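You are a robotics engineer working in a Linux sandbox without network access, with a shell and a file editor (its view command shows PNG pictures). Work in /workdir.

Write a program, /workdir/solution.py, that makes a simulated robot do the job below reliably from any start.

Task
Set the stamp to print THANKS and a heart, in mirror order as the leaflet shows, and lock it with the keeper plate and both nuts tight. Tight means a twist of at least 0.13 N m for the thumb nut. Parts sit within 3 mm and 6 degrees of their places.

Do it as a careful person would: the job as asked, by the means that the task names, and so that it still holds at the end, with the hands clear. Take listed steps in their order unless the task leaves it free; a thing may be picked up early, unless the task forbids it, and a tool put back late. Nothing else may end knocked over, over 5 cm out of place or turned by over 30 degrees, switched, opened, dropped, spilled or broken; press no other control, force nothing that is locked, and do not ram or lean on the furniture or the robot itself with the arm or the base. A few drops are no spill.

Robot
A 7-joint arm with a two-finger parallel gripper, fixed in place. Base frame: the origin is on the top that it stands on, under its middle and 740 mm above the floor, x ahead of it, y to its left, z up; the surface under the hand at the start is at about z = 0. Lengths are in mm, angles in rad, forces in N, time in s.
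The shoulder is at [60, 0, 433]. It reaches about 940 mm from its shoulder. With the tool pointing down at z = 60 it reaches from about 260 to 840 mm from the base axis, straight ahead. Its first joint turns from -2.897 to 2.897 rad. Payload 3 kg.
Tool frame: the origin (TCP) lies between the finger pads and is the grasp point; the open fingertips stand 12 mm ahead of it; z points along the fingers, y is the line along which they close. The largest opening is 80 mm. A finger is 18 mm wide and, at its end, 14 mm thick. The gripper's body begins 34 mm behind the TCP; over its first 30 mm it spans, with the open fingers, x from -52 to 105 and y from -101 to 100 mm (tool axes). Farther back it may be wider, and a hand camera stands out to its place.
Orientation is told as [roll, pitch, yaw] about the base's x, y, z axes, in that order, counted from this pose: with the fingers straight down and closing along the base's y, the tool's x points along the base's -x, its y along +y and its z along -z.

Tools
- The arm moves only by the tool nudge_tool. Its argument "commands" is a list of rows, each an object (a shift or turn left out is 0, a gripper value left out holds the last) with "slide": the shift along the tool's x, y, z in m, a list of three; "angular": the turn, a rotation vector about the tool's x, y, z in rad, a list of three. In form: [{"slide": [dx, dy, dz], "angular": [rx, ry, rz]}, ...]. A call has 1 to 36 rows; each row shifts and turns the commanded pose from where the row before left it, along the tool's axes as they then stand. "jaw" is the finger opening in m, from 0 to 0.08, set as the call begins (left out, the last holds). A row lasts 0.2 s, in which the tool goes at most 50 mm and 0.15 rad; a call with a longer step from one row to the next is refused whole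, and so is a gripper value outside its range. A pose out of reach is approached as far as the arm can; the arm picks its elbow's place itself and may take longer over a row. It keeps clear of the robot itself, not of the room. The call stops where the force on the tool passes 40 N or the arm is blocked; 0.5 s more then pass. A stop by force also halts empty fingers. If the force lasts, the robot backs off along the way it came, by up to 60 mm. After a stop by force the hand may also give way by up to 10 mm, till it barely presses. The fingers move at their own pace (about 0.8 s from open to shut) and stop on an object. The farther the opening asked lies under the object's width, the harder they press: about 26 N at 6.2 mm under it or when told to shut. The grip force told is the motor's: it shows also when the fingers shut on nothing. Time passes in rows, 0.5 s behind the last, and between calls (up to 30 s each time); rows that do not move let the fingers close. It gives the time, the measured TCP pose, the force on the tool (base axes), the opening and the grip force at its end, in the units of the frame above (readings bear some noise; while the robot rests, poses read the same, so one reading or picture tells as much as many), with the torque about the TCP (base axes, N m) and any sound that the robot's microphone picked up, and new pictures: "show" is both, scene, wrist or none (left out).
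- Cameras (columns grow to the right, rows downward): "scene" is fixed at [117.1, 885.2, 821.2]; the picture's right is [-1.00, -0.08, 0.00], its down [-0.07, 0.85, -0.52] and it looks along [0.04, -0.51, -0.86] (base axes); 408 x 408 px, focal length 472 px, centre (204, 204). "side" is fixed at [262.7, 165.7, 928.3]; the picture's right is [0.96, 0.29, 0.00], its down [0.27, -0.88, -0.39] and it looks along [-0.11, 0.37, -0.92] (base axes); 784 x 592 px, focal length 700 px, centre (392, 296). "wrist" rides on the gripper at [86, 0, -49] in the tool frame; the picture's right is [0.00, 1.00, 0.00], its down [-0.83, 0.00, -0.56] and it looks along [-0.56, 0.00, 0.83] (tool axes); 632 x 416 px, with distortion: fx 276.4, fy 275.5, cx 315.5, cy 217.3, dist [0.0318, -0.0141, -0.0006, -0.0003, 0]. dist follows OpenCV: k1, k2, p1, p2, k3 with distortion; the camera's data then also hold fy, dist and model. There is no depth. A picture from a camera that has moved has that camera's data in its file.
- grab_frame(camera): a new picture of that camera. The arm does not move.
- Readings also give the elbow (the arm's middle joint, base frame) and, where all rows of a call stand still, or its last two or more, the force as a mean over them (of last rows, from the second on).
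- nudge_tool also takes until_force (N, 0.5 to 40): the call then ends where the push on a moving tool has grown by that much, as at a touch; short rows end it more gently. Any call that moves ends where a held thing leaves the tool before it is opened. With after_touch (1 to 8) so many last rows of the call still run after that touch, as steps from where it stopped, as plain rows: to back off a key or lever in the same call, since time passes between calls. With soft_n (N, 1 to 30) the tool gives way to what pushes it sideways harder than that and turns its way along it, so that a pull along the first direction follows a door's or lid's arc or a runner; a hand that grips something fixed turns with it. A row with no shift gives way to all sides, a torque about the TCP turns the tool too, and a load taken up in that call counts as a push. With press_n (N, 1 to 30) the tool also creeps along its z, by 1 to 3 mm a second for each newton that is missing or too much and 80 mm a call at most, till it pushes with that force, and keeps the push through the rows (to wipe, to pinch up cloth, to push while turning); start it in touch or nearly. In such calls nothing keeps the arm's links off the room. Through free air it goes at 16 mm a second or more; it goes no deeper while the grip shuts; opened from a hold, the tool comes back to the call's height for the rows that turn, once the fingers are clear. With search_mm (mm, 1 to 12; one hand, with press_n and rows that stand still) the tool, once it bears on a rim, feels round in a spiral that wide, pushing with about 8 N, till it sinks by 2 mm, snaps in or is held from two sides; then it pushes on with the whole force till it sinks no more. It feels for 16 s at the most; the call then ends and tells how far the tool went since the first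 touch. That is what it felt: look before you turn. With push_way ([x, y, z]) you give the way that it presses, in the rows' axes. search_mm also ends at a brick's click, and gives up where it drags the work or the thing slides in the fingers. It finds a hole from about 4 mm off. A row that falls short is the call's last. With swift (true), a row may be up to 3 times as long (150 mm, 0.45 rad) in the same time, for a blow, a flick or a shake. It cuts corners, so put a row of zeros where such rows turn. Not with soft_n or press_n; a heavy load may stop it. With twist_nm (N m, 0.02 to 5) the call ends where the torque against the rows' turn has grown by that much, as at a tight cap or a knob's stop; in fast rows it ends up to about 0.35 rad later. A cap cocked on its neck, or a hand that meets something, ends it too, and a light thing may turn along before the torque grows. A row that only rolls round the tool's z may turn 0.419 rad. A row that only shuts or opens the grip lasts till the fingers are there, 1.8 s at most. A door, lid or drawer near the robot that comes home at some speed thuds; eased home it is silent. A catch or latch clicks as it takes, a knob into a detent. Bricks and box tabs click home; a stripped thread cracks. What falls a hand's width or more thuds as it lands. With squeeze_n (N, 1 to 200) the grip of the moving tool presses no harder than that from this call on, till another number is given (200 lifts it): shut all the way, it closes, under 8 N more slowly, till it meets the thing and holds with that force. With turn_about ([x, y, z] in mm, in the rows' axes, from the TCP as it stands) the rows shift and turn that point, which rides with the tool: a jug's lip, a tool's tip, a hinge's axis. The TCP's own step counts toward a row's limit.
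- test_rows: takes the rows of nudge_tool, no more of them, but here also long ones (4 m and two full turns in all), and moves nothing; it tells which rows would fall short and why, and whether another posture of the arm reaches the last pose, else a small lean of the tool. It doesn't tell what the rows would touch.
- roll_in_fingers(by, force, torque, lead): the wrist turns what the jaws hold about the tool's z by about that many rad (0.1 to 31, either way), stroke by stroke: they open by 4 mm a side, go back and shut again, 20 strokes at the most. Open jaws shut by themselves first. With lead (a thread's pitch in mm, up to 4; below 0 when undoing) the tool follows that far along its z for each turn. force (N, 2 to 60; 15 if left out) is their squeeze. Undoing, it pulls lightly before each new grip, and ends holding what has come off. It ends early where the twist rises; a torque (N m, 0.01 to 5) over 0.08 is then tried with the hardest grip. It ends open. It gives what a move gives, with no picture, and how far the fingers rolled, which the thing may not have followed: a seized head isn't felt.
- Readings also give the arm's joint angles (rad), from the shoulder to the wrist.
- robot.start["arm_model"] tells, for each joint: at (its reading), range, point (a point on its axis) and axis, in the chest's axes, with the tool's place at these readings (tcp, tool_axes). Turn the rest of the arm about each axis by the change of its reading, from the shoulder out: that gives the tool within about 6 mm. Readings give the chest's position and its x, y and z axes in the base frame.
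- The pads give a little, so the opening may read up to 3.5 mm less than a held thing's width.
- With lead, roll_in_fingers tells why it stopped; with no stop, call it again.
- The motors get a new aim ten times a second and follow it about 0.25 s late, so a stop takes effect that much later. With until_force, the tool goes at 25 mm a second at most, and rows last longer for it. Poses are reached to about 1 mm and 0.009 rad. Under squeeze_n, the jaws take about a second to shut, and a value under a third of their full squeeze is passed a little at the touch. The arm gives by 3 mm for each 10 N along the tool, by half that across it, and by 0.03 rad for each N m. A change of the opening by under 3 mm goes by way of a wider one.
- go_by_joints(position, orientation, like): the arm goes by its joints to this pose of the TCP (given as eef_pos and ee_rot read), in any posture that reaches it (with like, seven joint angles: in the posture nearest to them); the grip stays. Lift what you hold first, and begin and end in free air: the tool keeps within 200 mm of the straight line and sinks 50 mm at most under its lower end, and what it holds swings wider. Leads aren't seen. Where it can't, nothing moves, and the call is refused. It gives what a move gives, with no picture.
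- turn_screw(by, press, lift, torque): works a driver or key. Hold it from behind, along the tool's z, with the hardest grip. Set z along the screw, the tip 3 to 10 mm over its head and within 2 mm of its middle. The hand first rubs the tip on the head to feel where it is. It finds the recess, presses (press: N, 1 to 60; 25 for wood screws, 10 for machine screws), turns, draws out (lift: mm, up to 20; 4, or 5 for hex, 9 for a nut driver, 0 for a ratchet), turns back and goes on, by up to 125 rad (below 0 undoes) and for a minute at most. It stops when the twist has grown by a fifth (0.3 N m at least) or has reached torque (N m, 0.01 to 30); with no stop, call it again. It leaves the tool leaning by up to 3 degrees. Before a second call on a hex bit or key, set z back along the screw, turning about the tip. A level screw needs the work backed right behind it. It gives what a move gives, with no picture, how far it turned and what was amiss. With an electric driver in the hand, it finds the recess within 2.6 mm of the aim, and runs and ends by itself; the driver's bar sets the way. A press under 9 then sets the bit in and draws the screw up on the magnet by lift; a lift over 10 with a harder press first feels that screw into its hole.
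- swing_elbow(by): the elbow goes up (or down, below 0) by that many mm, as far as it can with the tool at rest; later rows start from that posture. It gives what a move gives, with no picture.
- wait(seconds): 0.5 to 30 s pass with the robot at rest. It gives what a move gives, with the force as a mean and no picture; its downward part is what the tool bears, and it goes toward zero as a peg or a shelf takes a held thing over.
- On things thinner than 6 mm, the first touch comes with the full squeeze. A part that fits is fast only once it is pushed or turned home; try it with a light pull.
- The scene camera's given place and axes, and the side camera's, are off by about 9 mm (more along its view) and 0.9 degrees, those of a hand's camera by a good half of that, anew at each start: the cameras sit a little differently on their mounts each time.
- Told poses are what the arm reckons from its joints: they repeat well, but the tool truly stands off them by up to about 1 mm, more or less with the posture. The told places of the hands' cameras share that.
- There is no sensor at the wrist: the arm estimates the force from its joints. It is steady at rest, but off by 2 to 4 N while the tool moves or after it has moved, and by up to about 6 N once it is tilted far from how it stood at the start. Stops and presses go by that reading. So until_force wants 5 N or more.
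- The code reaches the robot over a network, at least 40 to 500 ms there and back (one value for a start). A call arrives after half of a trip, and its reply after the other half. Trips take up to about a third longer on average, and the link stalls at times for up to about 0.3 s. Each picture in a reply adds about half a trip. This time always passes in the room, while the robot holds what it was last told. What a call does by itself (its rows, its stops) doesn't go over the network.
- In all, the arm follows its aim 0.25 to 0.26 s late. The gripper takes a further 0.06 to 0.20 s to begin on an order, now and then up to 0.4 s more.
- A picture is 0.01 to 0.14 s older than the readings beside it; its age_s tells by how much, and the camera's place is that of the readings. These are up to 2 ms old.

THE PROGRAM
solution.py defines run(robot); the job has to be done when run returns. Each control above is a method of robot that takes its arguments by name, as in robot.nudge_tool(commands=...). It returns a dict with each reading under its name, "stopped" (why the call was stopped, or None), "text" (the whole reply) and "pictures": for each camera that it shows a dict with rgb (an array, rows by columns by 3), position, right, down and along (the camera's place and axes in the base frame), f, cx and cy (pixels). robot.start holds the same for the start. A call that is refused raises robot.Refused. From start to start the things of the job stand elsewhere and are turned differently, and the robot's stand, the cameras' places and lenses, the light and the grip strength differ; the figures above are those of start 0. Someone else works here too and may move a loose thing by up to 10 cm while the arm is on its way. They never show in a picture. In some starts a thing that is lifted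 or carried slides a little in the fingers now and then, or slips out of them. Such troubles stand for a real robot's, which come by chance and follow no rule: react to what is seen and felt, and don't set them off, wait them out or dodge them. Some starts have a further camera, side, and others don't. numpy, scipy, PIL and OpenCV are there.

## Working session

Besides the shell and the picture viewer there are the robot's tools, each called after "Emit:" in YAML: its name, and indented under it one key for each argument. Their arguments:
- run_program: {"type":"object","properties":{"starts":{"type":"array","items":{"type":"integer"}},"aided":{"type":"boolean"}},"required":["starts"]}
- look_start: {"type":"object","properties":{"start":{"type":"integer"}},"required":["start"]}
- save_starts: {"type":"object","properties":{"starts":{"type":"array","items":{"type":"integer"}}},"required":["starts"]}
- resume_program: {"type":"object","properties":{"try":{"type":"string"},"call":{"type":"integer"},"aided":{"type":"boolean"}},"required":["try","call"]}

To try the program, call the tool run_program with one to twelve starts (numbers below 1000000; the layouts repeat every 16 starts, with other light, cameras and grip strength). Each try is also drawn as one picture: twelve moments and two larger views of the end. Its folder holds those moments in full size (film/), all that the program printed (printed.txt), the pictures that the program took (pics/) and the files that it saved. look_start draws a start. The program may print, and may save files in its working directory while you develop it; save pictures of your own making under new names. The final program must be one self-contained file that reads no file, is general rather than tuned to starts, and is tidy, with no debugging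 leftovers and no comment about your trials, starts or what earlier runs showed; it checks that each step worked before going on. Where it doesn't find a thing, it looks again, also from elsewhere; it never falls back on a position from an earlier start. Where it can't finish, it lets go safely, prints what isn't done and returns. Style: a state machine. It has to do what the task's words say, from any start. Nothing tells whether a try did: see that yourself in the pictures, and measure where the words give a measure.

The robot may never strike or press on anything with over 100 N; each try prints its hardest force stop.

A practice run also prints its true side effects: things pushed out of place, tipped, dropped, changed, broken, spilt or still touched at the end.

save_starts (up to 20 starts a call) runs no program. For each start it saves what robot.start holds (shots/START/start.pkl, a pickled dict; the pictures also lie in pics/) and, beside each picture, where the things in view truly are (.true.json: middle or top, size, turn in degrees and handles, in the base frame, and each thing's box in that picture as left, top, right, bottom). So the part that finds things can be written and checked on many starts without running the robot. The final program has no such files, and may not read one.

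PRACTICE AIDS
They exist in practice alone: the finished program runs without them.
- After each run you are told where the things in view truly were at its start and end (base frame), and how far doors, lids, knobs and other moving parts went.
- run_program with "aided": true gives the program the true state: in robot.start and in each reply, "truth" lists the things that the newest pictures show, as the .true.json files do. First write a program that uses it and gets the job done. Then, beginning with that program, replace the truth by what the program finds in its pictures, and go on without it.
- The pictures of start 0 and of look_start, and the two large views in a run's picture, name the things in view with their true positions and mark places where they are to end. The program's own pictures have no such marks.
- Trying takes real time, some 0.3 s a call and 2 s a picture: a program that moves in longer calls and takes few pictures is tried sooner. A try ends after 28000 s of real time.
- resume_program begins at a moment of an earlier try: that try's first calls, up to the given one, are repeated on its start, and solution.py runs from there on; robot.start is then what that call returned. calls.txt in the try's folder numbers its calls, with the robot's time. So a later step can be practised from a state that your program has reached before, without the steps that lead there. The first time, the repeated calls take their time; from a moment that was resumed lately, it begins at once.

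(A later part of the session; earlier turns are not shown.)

```bash
cd /workdir; sed -n 1,400p dev/src/p4.py
```

```text
# ---------------------------------------------------------------------------------------------
# Grips and places
# ---------------------------------------------------------------------------------------------

BLOCK_PITCH = 18.1
ENTRY_GAP = 2.5                        # a block goes in this far from its neighbour, then slides up
NUT_START = 25.1                       # height of a nut's underside where it meets the thread
NUT_SEAT = FRAME_TOP + PLATE_THICK
NUT_HOLD = 15.0                        # height of the TCP over a gripped nut's underside
NUT_OPENING = 29.0
THREAD_PITCH = 1.0
TIGHT = 0.13                           # N m
LIGHT_GRIP, TWIST_GRIP, FULL_GRIP = 10, 25, 200    # N
PATIENCE = 70                          # states that one step of the leaflet may take
CLOSE_VIEW = 270.0                     # a camera this near tells glyphs and edges for sure


@dataclass(eq=False)
class Grip:
    hold: np.ndarray                   # the tool's pose in the part's frame
    width: float                       # what the shut fingers read
    opening: float
    direct: bool                       # the part can go to its place in this grip
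    cost: float


def hold(x, height, pitch, turn):
    """A tool pose over a part, with the lowest corner of the pads as high as for no pitch."""
    lift = 12 * (np.cos(pitch) - 1) + 9 * abs(np.sin(pitch))
    return upright(x, 0, 0, turn) @ pose_of([0, 0, height + lift, 0, pitch, 0])


def grips_for(name):
    pitches, quarters = (0, 0.25, -0.25, 0.5, 0.72), np.arange(4) * np.pi / 2
    if name == 'plate':
        return [Grip(hold(x, 12.5, 0, turn), 43.4, opening, True, abs(x) / 10 + (60 - opening) / 8)
                for x in (0, 15, -15) for turn in (0, np.pi) for opening in (60, 52)]
    if name == 'nut':
        return [Grip(hold(0, NUT_HOLD - bool(pitch), pitch, turn), 21.3, opening, not pitch,
                     3 * abs(pitch) + (38 - opening) / 8)
                for pitch in pitches for turn in np.arange(12) * np.pi / 6 for opening in (38, 29)]
    grips = []
    for pitch, turn, skew, height, gap in itertools.product(pitches, quarters, (0, 0.3, -0.3), (21, 27.5), (18, 9)):
        across = abs(np.sin(turn)) > 0.5
        direct = not (pitch or skew or across)
        width = 17.7 if across else 21.7
        grips.append(Grip(hold(-2 * direct, height, pitch, turn + skew), width, width + gap + 18 * abs(skew), direct,
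                          3 * abs(pitch) + 5 * abs(skew) + (height - 21) / 4 + (18 - gap) / 8))
    return grips


def viewpoints(camera, point, distance_away, pitches=(0.15, 0.45, -0.15)):
    """Stances from which the hand camera has the point just above the middle of its picture."""
    for pitch, turn in itertools.product(pitches, np.linspace(*YAW_RANGE, 15)[1:-1]):
        stance = np.array([0, 0, 0, 0, pitch, azimuth(point) + turn])
        stance[:3] = point - apply(pose_of(stance) @ camera.mount, distance_away * np.array([0, -0.08, 1]))
        yield stance


# ---------------------------------------------------------------------------------------------
# The job
# ---------------------------------------------------------------------------------------------

class State(Enum):
    SURVEY = auto()
    CALIBRATE = auto()
    CHOOSE = auto()
    APPROACH = auto()
    SEARCH = auto()
    GRIP = auto()
    PUT_ASIDE = auto()
    SET_BLOCK = auto()
    SET_PLATE = auto()
    SET_NUT = auto()
    RUN_DOWN = auto()
    TIGHTEN = auto()
    INSPECT = auto()
    RECOVER = auto()
    GIVE_UP = auto()
    END = auto()


class Job:
    """Each state is the method of its name, and returns the next state."""

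    def __init__(self, robot):
        self.robot, self.arm, self.room = robot, Arm(robot), Room()
        self.camera = self.arm.camera
        self.pairs = []                # stereo pairs of the survey
        self.frame = self.plate = self.rest = None
        self.bare = None               # a grid, and each cell's distance from clutter
        self.loose = []                # blocks and nuts that lie about
        self.built = {}                # glyph, 'plate' or a stud's x: the part's pose in the frame
        self.twists = {}               # for each tight nut, the twist measured on it
        self.bites = []                # twists measured on the nut in hand
        self.wanted = self.stud = self.part = self.grip_plan = None
        self.held = None               # the pose, in the tool frame, of the part in the fingers
        self.last_seen = None
        self.searched, self.failed_grips, self.effort = [], [], 0

    def run(self, state=State.SURVEY):
        while state is not State.END:
            dbg('STATE', state.name, self.wanted, self.arm.reply['clock'])
            self.effort += 1
            try:
                following = getattr(self, state.name.lower())()
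            except (Setback, self.robot.Refused) as trouble:
                print(f'{state.name} ({self.wanted}): {trouble}')
                dbg('SETBACK', trouble)
                self.effort += 4
                following = State.END if state is State.GIVE_UP else State.RECOVER
            state = State.GIVE_UP if self.effort > PATIENCE and following is not State.END else following

    # -- what is where ------------------------------------------------------------------------

    def built_things(self):
        return [Thing(key if key in SHAPES else 'nut', self.frame.pose @ pose) for key, pose in self.built.items()]

    def obstacles(self, but=None):
        things = [self.frame, self.rest, *self.built_things(), *self.loose]
        if 'plate' not in self.built and not (self.held is not None and self.wanted == 'plate'):
            things.append(self.plate)
        return solids_of(thing for thing in things if thing is not but)

    def load_solids(self, view):
        return [] if self.held is None else Thing(self.part.name, view.tool @ self.held).solids

    def measure(self, view, thing):
        """Fits a block or nut that a close view shows, on whichever surface suits it best."""
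        top = thing.place + (NUT_HIGH if thing.name == 'nut' else GLYPH_LEVEL) * Z
        ray = (top - view.eye) / (top - view.eye)[2]
        others = solids_of([self.frame, *self.built_things()]) + self.load_solids(view)
        fits = []
        for level in (0, POCKET_FLOOR, FRAME_TOP, REST_TOP + PLATE_THICK, FRAME_TOP + PLATE_THICK):
            guess = Thing(thing.name, rigid(ray * level) @ thing.pose)
            under = distance(guess.place[None], solids_of([self.frame, self.plate, self.rest]))[0]
            if not level or under < 8:
                hiding = others if level != POCKET_FLOOR else others[1:]
                fits.append(fit([view], guess, LEVEL, hiding))
        best = max(fits, key=lambda f: f.support)
        dbg('   measure', thing.name, thing.scores[thing.name], best.pose[:3, 3], np.degrees(yaw_of(best.pose)), [round(float(f.support), 2) for f in fits])
        if best.support > 0.5:
            thing.pose, thing.measured = best.pose, True

    def note(self, view):
        """Updates the list of loose parts from a view."""
        built = [faces - (0, 0, 0, 2) for faces in solids_of(self.built_things())]
        screens = self.room.screens + built + self.load_solids(view)
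        grid = Grid(view.ground(600), min(view.eye[2], 420), 1)
        found = [thing for finder in (find_blocks, find_nuts) for thing in finder(view, grid, self.room.table, screens)]
        for thing in found:
            if thing.seen_from < CLOSE_VIEW:
                self.measure(view, thing)
        for old in list(self.loose):
            away = norm(view.eye - old.place)
            corners = apply(old.pose, box_points(slab(13, 13, 10, 24), 30))
            in_view = view.sees(corners, screens).all() and (np.abs(old.place[:2] - grid.centre) < grid.half - 25).all()
            twins = [new for new in found if norm(new.place[:2] - old.place[:2]) < 16]
            same_glyph = old.name != 'nut' and any(new.measured and new.name == old.name for new in found)
            if twins and not twins[0].measured and old.seen_from < away:
                found.remove(twins[0])
            elif twins or (old.measured and same_glyph) or (in_view and away < CLOSE_VIEW):
                self.loose.remove(old)
        self.loose += [thing for thing in found if thing.measured or thing.seen_from > 0.75 * CLOSE_VIEW]

    def refit(self, view, thing, others):
        """Corrects the frame or the plate from a view; false if it isn't where it was."""
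        others = self.room.screens + others + solids_of(self.loose) + self.load_solids(view)
        seen = fit([view], thing, (1.5, 1.5, 0.05, 1e-4, 1e-4, 0.02), others, reach=5)
        dbg('   refit', thing.name, twist_of(inv(thing.pose) @ seen.pose) * (1, 1, 1, 57, 57, 57), seen.support)
        if seen.support > 0.42:
            thing.pose = upright(*seen.pose[:2, 3], thing.place[2], yaw_of(seen.pose))
        return seen.support > 0.42

    def refit_frame(self, view):
        covers = self.built_things() + [self.plate] * (self.wanted != 'plate' and 'plate' not in self.built)
        return self.refit(view, self.frame, solids_of(covers))

    def locate_frame(self):
        """Looks at the whole frame, wherever near its last place it now stands."""
        for away in (220, 330):
            view = self.look_at(self.frame.place, away) or self.arm.look()
            if self.refit_frame(view):
                return view
            yaw = yaw_of(self.frame.pose)
            score, pose = find_outline(view, 'frame', self.room.table, self.frame.place, 130, self.room.screens,
                                       yaw + np.arange(-np.pi / 2, np.pi / 2, 0.035))
            before, self.frame.pose = self.frame.pose, pose
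            if score > 0.4 and self.refit_frame(view):
                return view
            self.frame.pose = before
        raise Setback('the frame is not where it was')

    # -- getting about ------------------------------------------------------------------------

    def front(self, opening=None):
        points = [box_points(corners, 30) for corners in finger_boxes(opening or self.arm.opening)]
        if self.held is not None:
            points += [apply(self.held, box_points(corners, 30)) for corners in self.part.shape.boxes]
        return np.vstack(points)

    def way_to(self, goal, onward=(), opening=None):
        """A way to the goal that is free and that the arm can follow, and then onward; or None."""
        for way in itertools.islice(self.room.ways(self.arm.stance, goal, self.front(opening)), 3):
            if self.arm.can_follow([*way, *onward]):
                return way
        return None

    def follow(self, way, look=False, **options):
        return self.arm.move(way, BRISK if self.held is None else CARRYING, look, **options)

    def go(self, goal, look=False, **options):
        way = self.way_to(goal)
        if way is None:
            raise Setback('no free way')
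        return self.follow(way, look, **options)

    def look_at(self, point, away, yaw=None, pitches=(0.15, 0.45, -0.15)):
        """A view of a point, from the free stance whose yaw is nearest to the one given; or None."""
        front, options = self.front(), []
        for stance in viewpoints(self.camera, point, away, pitches):
            stance = self.room.lifted(stance, front)
            eye = (pose_of(stance) @ self.camera.mount)[:3, 3]
            if self.room.slack(stance, front) > 0 and not hidden(point[None] + 20 * Z, eye, self.room.screens)[0]:
                turn = stance[5] - self.arm.stance[5] if yaw is None else wrap(stance[5] - yaw)
                options.append((abs(turn) + 2 * abs(stance[4] - pitches[0]) + self.room.overhang(stance) / 10, stance))
        for _, stance in sorted(options, key=lambda option: option[0])[:8]:
            way = self.way_to(stance)
            if way is not None:
                return self.follow(way, look=True)
        return None

    def rise(self, height, look=False):
        return self.follow([raised(self.arm.aim, height)], look)

    # -- states: finding out how things stand -------------------------------------------------

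    def survey(self):
        """Looks over the table from above the leaflets, until frame, plate and a leaflet are found."""
        self.arm.move([np.r_[self.arm.aim[:2], 400, self.arm.aim[3:]]], jaw=0.004)
        scene = self.robot.start['pictures']['scene']
        middle = scene['position'] - scene['along'] * scene['position'][2] / scene['along'][2]
        bearing, radius, best, done = azimuth(middle), 430.0, {}, []
        for count, offset in enumerate((0, 0, -0.5, 0.5, -1.0, 1.0, -1.5, 1.5, -2.0, 2.0)):
            station = np.clip(bearing + offset, -2.3, 1.85)
            if count >= 4 and len(best) == 2 and self.room.leaflets:
                break
            if all(abs(station - other) > 0.22 for other in done):
                done.append(station)
                self.pairs.append(self.stereo_pair(station, radius + 4 * (self.effort % 11)))
            if count >= 3:
                self.room.leaflets = find_leaflets(self.pairs)
                best = self.find_frame_and_plate()
            elif not count:
                score, pose = find_outline(self.pairs[-1][0], 'plate', REST_TOP, self.pairs[-1][0].ground(600), 340)
                if score > 0.6:
                    bearing = azimuth(pose[:3, 3]) + 0.1
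                    radius = np.clip(norm((pose[:3, 3] - SHOULDER)[:2]), 430, 500)
        if len(best) < 2:
            raise Setback('frame and plate were not both found')
        self.frame, self.plate = best['frame'], best['plate']
        dbg('   found', self.frame.place, self.plate.place, [(p[:2, 3].round(), round(np.degrees(yaw_of(p))), round(l), round(r)) for p, l, r in self.room.leaflets])
        return State.CALIBRATE

    def stereo_pair(self, bearing, radius):
        def stance(bearing, radius):
            return np.r_[SHOULDER[:2] + radius * heading(bearing)[:2], 400, 0, 0.3, bearing]

        arc = [stance(b, radius) for b in np.linspace(azimuth(self.arm.aim), bearing, 5)[1:]]
        way = [s + (self.arm.aim - stance(azimuth(self.arm.aim), radius)) * share
               for s, share in zip(arc, (0.75, 0.5, 0.25, 0))]
        return self.arm.move(way, look=True), self.arm.move([stance(bearing, radius + 60)], look=True)

    def find_frame_and_plate(self):
        found = {}
        for name, z in (('plate', REST_TOP), ('frame', 0)):
            screens = [faces - (0, 0, 0, 10) for faces in self.room.solids + solids_of(found.values())]
            score, pose = max((find_outline(view, name, z, view.ground(600), 340, screens) for view, _ in self.pairs),
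                              key=lambda match: match[0])
            dbg('   outline', name, score, pose[:3, 3])
            if score > 0.6:
                found[name] = Thing(name, pose)
        return found

    def calibrate(self):
        """Views the frame from all sides to learn how the camera sits, then maps the table."""
        far = [view for pair in self.pairs for view in pair]
        turns = [yaw_of(self.frame.pose) + quarter * np.pi / 2 for quarter in range(4)]
        turns.sort(key=lambda yaw: stance_of(upright(*self.frame.place, yaw) @ rigid(turn=np.pi * Y))[5])
        near = [self.look_at(self.frame.place, 200, yaw, pitches) or self.arm.look()
                for yaw, pitches in zip(turns, itertools.cycle([(0, 0.3), (0.4, 0.15)]))]
        self.room.table, agreeing = calibrate(self.camera, far + near, [self.frame, self.plate], self.room.screens)
        dbg('   mount', self.camera.mount[:3, 3], self.room.table, agreeing, self.frame.place, np.degrees(yaw_of(self.frame.pose)))
        if agreeing < 5:
            raise Setback('the views of the frame do not agree')
        self.camera.mount_error, self.room.margin = 1.0, 14.0
        self.room.leaflets = find_leaflets(self.pairs) or self.room.leaflets
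        dbg('   leaflets', [apply(p, [(l, 0, 0), (r, 0, 0)])[:, :2].round().ravel() for p, l, r in self.room.leaflets])
        if self.room.leaflets:
            pose, *_ = min(self.room.leaflets, key=lambda l: distance(self.frame.place[None], [leaflet_solid(*l)])[0])
            if np.cos(yaw_of(pose) - yaw_of(self.frame.pose)) < 0:
                self.frame.pose = self.frame.pose @ FLIP
        self.rest = Thing('rest', self.plate.pose @ rigid(-REST_TOP * Z))
        self.map_table(far)
        for view in far + near:
            self.note(view)
        dbg('   loose', [(t.name, t.place[:2].round().tolist(), t.measured) for t in self.loose])
        return State.CHOOSE

    def map_table(self, views):
        patches = [view.flatten(Grid(self.frame.place, 200, 4), 0, self.room.screens) for view in views]
        self.camera.table_colour += np.median(np.vstack([colours[seen] for colours, seen in patches]), 0)
        grid = Grid(self.frame.place, 700, 4)
        seen, bare = np.sum([bare_table(view, grid, self.room.screens) for view in views], 0)
        bare = cv2.morphologyEx(((bare > 0) & (2 * bare >= seen)).astype(np.uint8), cv2.MORPH_OPEN, np.ones((3, 3)))
        regions = cv2.connectedComponents(bare)[1]
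        around = apply(self.frame.pose, rectangle(160, 70, 0, 10)[0])
        table = np.isin(regions, grid.read(regions, around)) & (bare > 0)
        self.bare = grid, grid.step * cv2.distanceTransform(table.astype(np.uint8), cv2.DIST_L2, 5)
        if table.any():
            self.room.outline = cv2.convexHull(grid.place(*np.nonzero(table)).astype(np.float32))

    def steps_left(self):
        return [key for key in (*GLYPHS, 'plate') if key not in self.built] \
            + [stud for stud in (STUD_X, -STUD_X) if stud not in self.twists]

    def choose(self):
        """Takes up the next step of the leaflet that is not done."""
        if not self.steps_left():
            return State.INSPECT
        step = self.steps_left()[0]
        self.wanted, self.stud = (step, None) if step in SHAPES else ('nut', step)
        return State.RUN_DOWN if step in self.built else State.APPROACH

    def step_done(self):
        self.searched, self.failed_grips, self.bites, self.effort, self.last_seen = [], [], [], 0, None
        return State.CHOOSE

    # -- states: picking up -------------------------------------------------------------------

    def place_of(self, name):
        """Where a part belongs, as a pose in the frame."""
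        if name == 'plate':
            return rigid(FRAME_TOP * Z)
        if name == 'nut':
            return rigid((self.stud, 0, NUT_START))
        x = POCKET_END - BLOCK_LONG / 2 - 0.1 - BLOCK_PITCH * GLYPHS.index(name)
        if name == GLYPHS[-1]:
            x = (self.built[GLYPHS[-2]][0, 3] - BLOCK_LONG / 2 - POCKET_END) / 2
        return rigid((x, 0, POCKET_FLOOR))

    def stances_at_place(self, name, grip_hold):
        """The free stances that bring a part, in the given hold, to its place."""
        turns = {'nut': np.arange(12) * np.pi / 6, 'plate': (0, np.pi)}.get(name, (0,))
        stances = [stance_of(self.frame.pose @ self.place_of(name) @ upright(0, 0, 0, t) @ grip_hold) for t in turns]
        return [stance for stance in stances if self.room.slack(stance, self.front()) > 0]

    def finger_room(self, part, grip, pose):
        points = apply(pose @ grip.hold, np.vstack([finger_points(grip.opening), HAND]))
        return min(distance(points, self.obstacles(but=part)).min(), points[:, 2].min() - self.room.table + 1)

    def grip_options(self, part):
        """The grips that have room, best first, as (grip, the part's pose, the tool's stance)."""
        options = []
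        poses = [part.pose, part.pose @ FLIP][:1 + (part.name in SAME_UPSIDE_DOWN)]
        for grip, pose in itertools.product(grips_for(part.name), poses):
            stance = stance_of(pose @ grip.hold)
            tried = sum(norm((stance - old) * (1, 1, 1, 40, 40, 40)) < 12 for old in self.failed_grips)
            options.append((grip.cost + 8 * (not grip.direct) + 6 * tried + 0.3 * abs(stance[5] - self.arm.stance[5]),
                            grip, pose, stance))
        options.sort(key=lambda option: option[0])
        late = []
        for _, grip, pose, stance in options:
            if self.room.slack(stance, self.front(grip.opening)) < 0 or self.finger_room(part, grip, pose) < 1.5:
                continue
            if self.room.overhang(stance) or (grip.direct and not self.stances_at_place(part.name, grip.hold)):
                late.append((grip, pose, stance))
            else:
                yield grip, pose, stance
        yield from sorted(late, key=lambda option: self.room.overhang(option[2]))

    def candidate(self):
        """The loose part that is most likely the wanted one."""
        if self.wanted == 'plate':
            return self.plate
        goal = apply(self.frame.pose, self.place_of(self.wanted)[:3, 3])
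        named = [thing for thing in self.loose if thing.name == self.wanted]
        return min(named, key=lambda t: norm(t.place - goal) / 1000 - t.scores[t.name] - t.measured, default=None)

    def approach(self):
        """Hovers over the wanted part, ready to grip, and looks whether it is still there."""
        part = self.candidate()
        if part is None:
            return State.SEARCH
        self.last_seen = part.place
        for grip, pose, stance in itertools.islice(self.grip_options(part), 25):
            way = self.way_to(raised(stance, 50), [stance], max(grip.opening, self.arm.opening))
            if way is not None:
                break
        else:
```

```bash
cd /workdir; sed -n 401,760p dev/src/p4.py
```

```text
            raise Setback('no grip has room')
        dbg('   grip', stance, grip.direct, grip.opening, grip.cost, len(way))
        view = self.follow(way, look=True, jaw=grip.opening / 1000)
        if part is self.plate:
            if not self.refit(view, part, []):
                return State.SEARCH
        else:
            self.note(view)
            if part in self.loose:
                self.loose.remove(part)
            part = self.candidate()
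            if part is None or not part.measured:
                return State.APPROACH
        turns = [FLIP] * (part.name in SAME_UPSIDE_DOWN) + [upright(0, 0, 0, yaw_of(pose) - yaw_of(part.pose))] * (part.name == 'nut')
        for now in [part.pose] + [part.pose @ turn for turn in turns]:
            moved = twist_of(inv(pose) @ now)
            if norm(moved[:3]) < 10 and norm(moved[3:]) < 0.2 and self.finger_room(part, grip, now) > 1 \
                    and self.room.slack(stance_of(now @ grip.hold), self.front()) > -3:
                part.pose, self.part, self.grip_plan = now, part, grip
                return State.GRIP
        return State.APPROACH

    def search(self):
        """Takes one more look for the wanted part: where it was, at doubtful blocks, then all over."""
        spots = [] if self.last_seen is None else [(self.last_seen, 250), (self.last_seen, 190)]
        doubtful = [thing for thing in self.loose if not thing.measured and self.wanted in thing.scores]
        spots += [(thing.place, 200) for thing in sorted(doubtful, key=lambda t: -t.scores[self.wanted])]
        grid, room = self.bare
        lattice = [point for point in Grid(self.frame.place, 540, 180).points(0)
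                   if grid.read(room, point + Grid((0, 0), 60, 30).points(0)).max() > 20
                   and 230 < norm((point - SHOULDER)[:2]) < 900]
        spots += [(point, 250) for point in sorted(lattice, key=lambda p: norm(p - self.frame.place))]
        for point, away in spots:
            if any(norm(point - old) < 30 and away == old_away for old, old_away in self.searched):
                continue
            self.searched.append((point, away))
            view = self.look_at(point, away, self.arm.stance[5] + 1.5 * (away < 200))
            if view is not None:
                self.note(view)
                if self.wanted == 'plate' and not self.find_plate(view):
                    return State.SEARCH
                return State.APPROACH
        return State.GIVE_UP

    def find_plate(self, view):
        for level in (REST_TOP, 0, BLOCK_TOP):
            score, pose = find_outline(view, 'plate', self.room.table + level, view.ground(500), 200, self.room.screens)
            seen = fit([view], Thing('plate', pose), (5, 5, 10, 0.1, 0.1, 0.1), self.room.screens, reach=9)
            dbg('   plate?', score, twist_of(seen.pose), seen.support)
            if score > 0.4 and seen.support > 0.6:
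                self.plate.pose = seen.pose
                return True
        return False

    def grip(self):
        """Goes down round the part, shuts the fingers and checks that it is between them."""
        grip, part = self.grip_plan, self.part
        stance = stance_of(part.pose @ grip.hold, self.arm.stance[5])
        self.failed_grips.append(stance)
        self.arm.settle(raised(stance, 26), 1.0)
        if self.arm.feel((0, 0, -26), 7):
            raise Setback('the fingers met something on the way down')
        self.arm.settle(stance, 0.8)
        self.arm.jaws(0, squeeze_n=FULL_GRIP)
        dbg('   shut', self.arm.stance - stance, self.arm.opening, self.arm.reply['grip_force'])
        if abs(self.arm.opening - grip.width) > 1.5:
            raise Setback(f'the fingers shut to {self.arm.opening} mm')
        self.failed_grips.pop()
        held = inv(grip.hold)
        held[[0, 2], 3] = (inv(self.arm.pose) @ part.pose)[[0, 2], 3]
        self.held = held
        if part in self.loose:
            self.loose.remove(part)
        if not grip.direct:
            return State.PUT_ASIDE
        return {'plate': State.SET_PLATE, 'nut': State.SET_NUT}.get(part.name, State.SET_BLOCK)

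    def check_load(self, view):
        """Measures how the part sits in the fingers, where it may have slid or tipped."""
        pivot = np.array([0, 0, 5.0])
        shifts = sorted(itertools.product((0, -3, 3, -6, 6), (0, 3, -3, 6, 9, 12), (0, -0.15, 0.15, -0.35, 0.35)),
                        key=lambda shift: norm(np.array(shift) * (1, 0.6, 20)))
        local = self.held[:3, :3].T
        along_x = abs(local[0, 1]) > 0.7
        leeway = (0.3, 3, 3, 0.1, 0.005, 0.005) if along_x else (3, 0.3, 3, 0.005, 0.1, 0.005)
        best = None
        for dx, dz, tip in shifts:
            guess = view.tool @ rigid(pivot + (dx, 0, dz), tip * Y) @ rigid(-pivot) @ self.held
            seen = fit([view], Thing(self.part.name, guess), leeway, reach=5)
            best = seen if best is None or seen.support > best.support else best
            if best.support > 0.72:
                break
        dbg('   load', twist_of(inv(view.tool @ self.held) @ best.pose) * (1, 1, 1, 57, 57, 57), best.support, self.arm.opening)
        if best.support < 0.5:
            raise Setback('the part is not in the fingers as it was')
        sight = (view.eye - best.pose[:3, 3]) / norm(view.eye - best.pose[:3, 3])
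        nearer = (best.pose - view.tool @ self.held)[:3, 3] @ sight
        self.held = inv(view.tool) @ rigid(-nearer * sight * (abs(nearer) < 1.5)) @ best.pose

    def release(self, opening):
        self.arm.jaws(opening)
        self.part.pose, self.held = self.arm.pose @ self.held, None

    def free_places(self):
        """Spots of bare table near the frame, the handiest first."""
        grid, room = self.bare
        points = grid.points(self.room.table)[(room > 30).ravel()][::7]
        radius = norm((points - SHOULDER)[:, :2], axis=1)
        points = points[(radius > 360) & (radius < 680) & (distance(points + 5 * Z, self.obstacles()) > 42)]
        cost = norm(points - self.frame.place, axis=1) + 0.5 * norm(points - self.arm.stance[:3], axis=1) \
            - np.minimum(distance(points + 60 * Z, self.room.solids), 130)
        return points[np.argsort(cost)]

    def put_aside(self):
        """Stands the held part on a free spot, from where it can be gripped squarely."""
        now = self.arm.pose @ self.held
        for point, turn in itertools.product(self.free_places()[:300:10], (0, 0.6, -0.6, 1.3, -1.3, 2.2, -2.2)):
            pose = upright(*point, yaw_of(now) + turn + azimuth(point) - azimuth(now[:3, 3]))
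            stance = stance_of(pose @ inv(self.held))
            if self.room.slack(stance, self.front(45)) > 10:
                way = self.way_to(raised(stance, 50), [stance])
                if way is not None:
                    break
        else:
            raise Setback('no free spot')
        dbg('   aside', point, stance)
        self.follow([*way, raised(stance, 12)])
        self.arm.feel((0, 0, -20), 5)
        self.release(self.arm.opening + 12)
        self.part.pose = upright(*self.part.place[:2], self.room.table, yaw_of(self.part.pose))
        self.loose.append(self.part)
        self.rise(40)
        return State.APPROACH

    # -- states: building ---------------------------------------------------------------------

    def carry_over(self, offset):
        """Brings the load to an offset from its place and measures it and the frame there.
        Returns a function that gives the stance for any offset from that place."""
        name = self.part.name
        options = self.stances_at_place(name, inv(self.held))
        if not options:
            raise Setback('no room for the hand at the frame')
        stance = min(options, key=lambda s: abs(s[5] - self.arm.stance[5]) + 0.7 * abs(s[5] - azimuth(s) - 0.8))
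        turn = yaw_of(inv(self.frame.pose) @ pose_of(stance) @ self.held)

        def stance_at(dx, dy, dz, yaw=0.0):
            pose = self.frame.pose @ self.place_of(name) @ upright(dx, dy, dz, turn + yaw)
            return stance_of(pose @ inv(self.held), stance[5])

        view = self.go(stance_at(*offset), look=True)
        self.check_load(view)
        if not self.refit_frame(view):
            self.locate_frame()
            return self.carry_over(offset)
        return stance_at

    def load_in_frame(self):
        return inv(self.frame.pose) @ self.arm.pose @ self.held

    def set_block(self):
        """Lowers the block into the pocket beside the row, slides it up and checks where it sits."""
        name = self.part.name
        gap = ENTRY_GAP * (name != GLYPHS[-1])
        stance_at = self.carry_over((-gap, 0, 38))
        for dx, dy in ((0, 0), (0, 0.8), (0, -0.8), (-0.8, 0), (0.8, 0)):
            self.arm.settle(stance_at(dx - gap, dy, 28 if not gap else 9))
            dbg('   above', self.load_in_frame()[:3, 3], np.degrees(yaw_of(self.load_in_frame())))
            touched = self.arm.feel((0, 0, POCKET_FLOOR - 3 - self.load_in_frame()[2, 3]), 6)
            dbg('   down', touched, self.load_in_frame()[:3, 3], self.arm.reply['ft_force'])
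            if self.load_in_frame()[2, 3] < POCKET_FLOOR + 2:
                break
        else:
            raise Setback('the block does not go into the pocket')
        if gap:
            self.arm.move([np.r_[stance_at(0, 0, 0)[:2], self.arm.stance[2] + 0.7, self.arm.aim[3:]]], SLOW)
            self.arm.settle(np.r_[stance_at(0, 0, 0)[:2], self.arm.aim[2:]])
        dbg('   slid', self.load_in_frame()[:3, 3], self.arm.reply['ft_force'])
        self.release(33)
        self.built[name] = rigid(np.r_[(inv(self.frame.pose) @ self.part.pose)[:2, 3], POCKET_FLOOR])
        view = self.rise(60, look=True)
        self.check_row(view)
        return self.step_done()

    def check_row(self, view):
        self.refit_frame(view)
        things = self.built_things()
        for thing in things:
            seen = fit([view], thing, (1.5, 1, 0.05, 1e-3, 1e-3, 0.03), solids_of(t for t in things if t is not thing) + self.frame.solids[1:])
            local = inv(self.frame.pose) @ seen.pose
            dbg('   row', thing.name, local[:3, 3], np.degrees(yaw_of(local)), seen.support)
            if seen.support > 0.5:
                self.built[thing.name] = local

    def set_plate(self):
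        """Lowers the plate over the blocks and the studs."""
        stance_at = self.carry_over((0, -60, 34))
        self.follow([stance_at(0, 0, 30)])
        for dx, dy in ((0, 0), (0, 0.9), (0, -0.9), (-0.9, 0), (0.9, 0)):
            self.arm.settle(stance_at(dx, dy, 22))
            dbg('   above', self.load_in_frame()[:3, 3], np.degrees(yaw_of(self.load_in_frame())))
            touched = self.arm.feel((0, 0, -25), 6)
            dbg('   down', touched, self.load_in_frame()[:3, 3], self.arm.reply['ft_force'], self.arm.reply['wrist_torque'])
            if self.load_in_frame()[2, 3] < FRAME_TOP + 2:
                break
        else:
            raise Setback('the plate does not go down')
        self.release(56)
        self.built['plate'] = rigid(FRAME_TOP * Z)
        self.rise(50)
        view = self.locate_frame()
        seen = fit([view], Thing('plate', self.frame.pose @ self.built['plate']), FREE, solids_of(self.built_things()[:7]))
        dbg('   plate', twist_of(inv(self.frame.pose) @ seen.pose) * (1, 1, 1, 57, 57, 57), seen.support)
        return self.step_done()

    def set_nut(self):
        """Sets the nut on the tip of its stud."""
        stance_at = self.carry_over((0, 0, 22))
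        for dx, dy in ((0, 0), (0, 0.9), (0, -0.9), (-0.9, 0), (0.9, 0)):
            self.arm.settle(stance_at(dx, dy, 6.5))
            touched = self.arm.feel((0, 0, -10), 6)
            dbg('   down', touched, self.load_in_frame()[:3, 3], self.arm.reply['ft_force'], self.arm.reply['wrist_torque'])
            if self.load_in_frame()[2, 3] < NUT_START + 1.7:
                break
        else:
            raise Setback('the nut does not go onto the stud')
        self.release(NUT_OPENING)
        self.built[self.stud] = self.place_of('nut')
        return State.RUN_DOWN

    def at_nut(self, yaw, lower=0.0):
        height = max(self.built[self.stud][2, 3] - lower, NUT_SEAT)
        return np.r_[apply(self.frame.pose, (self.stud, 0, height + NUT_HOLD)), 0, 0, yaw]

    def swing(self):
        """The lowest and the highest yaw between which the hand turns freely round the nut."""
        yaws = azimuth(self.at_nut(0)) + np.arange(-1.4, 2.85, 0.1)
        free = np.array([self.room.slack(self.at_nut(yaw), self.front()) > 0 for yaw in yaws])
        runs = np.split(np.arange(len(yaws)), np.nonzero(np.diff(free))[0] + 1)
        widest = max(runs, key=lambda run: free[run].sum())
        if free[widest].sum() < 13:
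            raise Setback('no room to turn the nut')
        return yaws[widest[0]], yaws[widest[-1]]

    def open_round_nut(self, yaw):
        """Brings the open fingers round the nut on its stud, and measures how far down it is."""
        goal = self.at_nut(yaw)
        if norm(self.arm.stance[:3] - goal[:3]) > 14:
            self.refit_frame(self.go(raised(goal, 30), look=True, jaw=NUT_OPENING / 1000))
            self.arm.settle(raised(self.at_nut(yaw), 14))
            if self.arm.feel((0, 0, -14), 7):
                raise Setback('the fingers met something on the way down')
        self.arm.settle(self.at_nut(self.arm.aim[5]), 1.2)
        view = self.arm.move([np.r_[self.arm.aim[:5], yaw]], look=True, turn=0.4)
        if not self.refit_frame(view):
            self.locate_frame()
            return self.open_round_nut(yaw)
        nut = Thing('nut', self.frame.pose @ self.built[self.stud])
        seen = fit([view], nut, (0.3, 0.3, 3, 0.01, 0.01, 0.01), reach=5)
        dbg('   nut', apply(inv(self.frame.pose), seen.pose[:3, 3]), seen.support)
        if seen.support < 0.6:
            self.last_seen = nut.place
            del self.built[self.stud]
            raise Setback('the nut is not on the stud')
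        self.built[self.stud] = rigid((self.stud, 0, seen.pose[2, 3] - self.frame.place[2]))
        self.arm.settle(self.at_nut(yaw))

    def run_down(self):
        """Spins the nut down its stud by one stroke, in a grip that slips once it is seated."""
        low, high = self.swing()
        self.open_round_nut(high)
        travel = THREAD_PITCH * (high - low) / (2 * np.pi)
        self.arm.jaws(0, squeeze_n=LIGHT_GRIP)
        self.arm.move([self.arm.aim + self.at_nut(low, travel + 0.3) - self.at_nut(high)], turn=0.3)
        self.arm.jaws(NUT_OPENING)
        self.effort -= travel < 0.4
        seated = self.built[self.stud][2, 3] - travel < NUT_SEAT - 0.15
        return State.TIGHTEN if seated else State.RUN_DOWN

    def twist_on(self, look=False):
        """Turns the hand a little clockwise and returns the twist that it then bears."""
        self.arm.nudge([self.arm.aim - (0, 0, 0, 0, 0, 0.1)], show='wrist' if look else 'none')
        return self.arm.reply['wrist_torque'][2]

    def tighten(self):
        """Twists the nut until the fingers slip round it. Each time its knurl bites, it wedges them
        apart; the twist is greatest there, so there it is measured and there the fingers let go."""
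        low, high = self.swing()
        self.open_round_nut(high)
        idle = np.mean([self.twist_on() for _ in range(6)])
        self.open_round_nut(high)
        self.arm.jaws(0, squeeze_n=TWIST_GRIP)
        frame_yaw, widths, biting = yaw_of(self.frame.pose), [self.arm.opening], False
        for count in range(int((high - low) / 0.1)):
            twist = self.twist_on(look=count % 4 == 3) - idle
            if count % 4 == 3:
                self.refit_frame(View(self.camera, self.arm.reply))
            widths.append(self.arm.opening)
            biting = widths[-1] > widths[-2] + 0.2 and widths[-2] < min(widths[-5:]) + 0.2 and count > 1
            self.bites += [twist] * biting
            enough = len(self.bites) >= 3 and np.mean(self.bites) > TIGHT + 0.03
            if abs(wrap(yaw_of(self.frame.pose) - frame_yaw)) > 0.06 \
                    or (biting and (enough or self.arm.aim[5] < low + 0.95)):
                break
        self.arm.jaws(NUT_OPENING)
        dbg('   twist', idle, np.array(self.bites), np.array(widths), self.arm.reply['grip_force'])
        self.effort += 4
        if not biting or len(self.bites) < 3:
            return State.TIGHTEN if self.bites else State.RUN_DOWN
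        if np.mean(self.bites) < TIGHT and len(self.bites) < 12:
            return State.TIGHTEN
        self.twists[self.stud] = np.mean(self.bites)
        self.rise(50)
        return self.step_done()

    def inspect(self):
        """Looks the finished stamp over, and takes the hand away."""
        view = self.locate_frame()
        things = self.built_things()
        for thing in things:
            seen = fit([view], thing, (1.5, 1.5, 1.5, 0.02, 0.02, 0.03), solids_of(t for t in things if t is not thing))
            dbg('   final', thing.name, twist_of(inv(self.frame.pose) @ seen.pose) * (1, 1, 1, 57, 57, 57), seen.support)
        print('The stamp is set and locked.')
        return State.END

    def recover(self):
        """Frees the hand after a setback."""
        if self.frame is None or self.bare is None:
            return State.SURVEY
        self.arm.jaws(0 if self.held is not None else min(self.arm.opening + 8, 80))
        if self.held is not None:
            self.last_seen = np.r_[(self.arm.pose @ self.held)[:2, 3], 0]
            if self.arm.opening > self.grip_plan.width - 4:
                self.follow([self.room.lifted(self.arm.aim, self.front())])
                self.check_load(self.arm.look())
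                return State.SET_PLATE if self.part is self.plate else State.PUT_ASIDE
            dbg('   DROPPED', self.arm.pose @ self.held[:, 3])
            self.held, self.searched = None, []
        self.follow([self.room.lifted(raised(self.arm.aim, 20), self.front())])
        return State.SEARCH if self.wanted == 'plate' and 'plate' not in self.built else State.CHOOSE

    def give_up(self):
        """Sets down what the hand holds, takes it away and says what is not done."""
        names = {STUD_X: 'the first nut', -STUD_X: 'the second nut'}
        print('Not done:', ', '.join(names.get(step, step) for step in self.steps_left()) or 'the last check')
        if self.held is not None:
            self.arm.feel((0, 0, self.room.table - self.arm.stance[2]), 5)
        self.arm.jaws(min(self.arm.opening + 10, 80))
        self.rise(60)
        return State.END


def run(robot):
    Job(robot).run()
```

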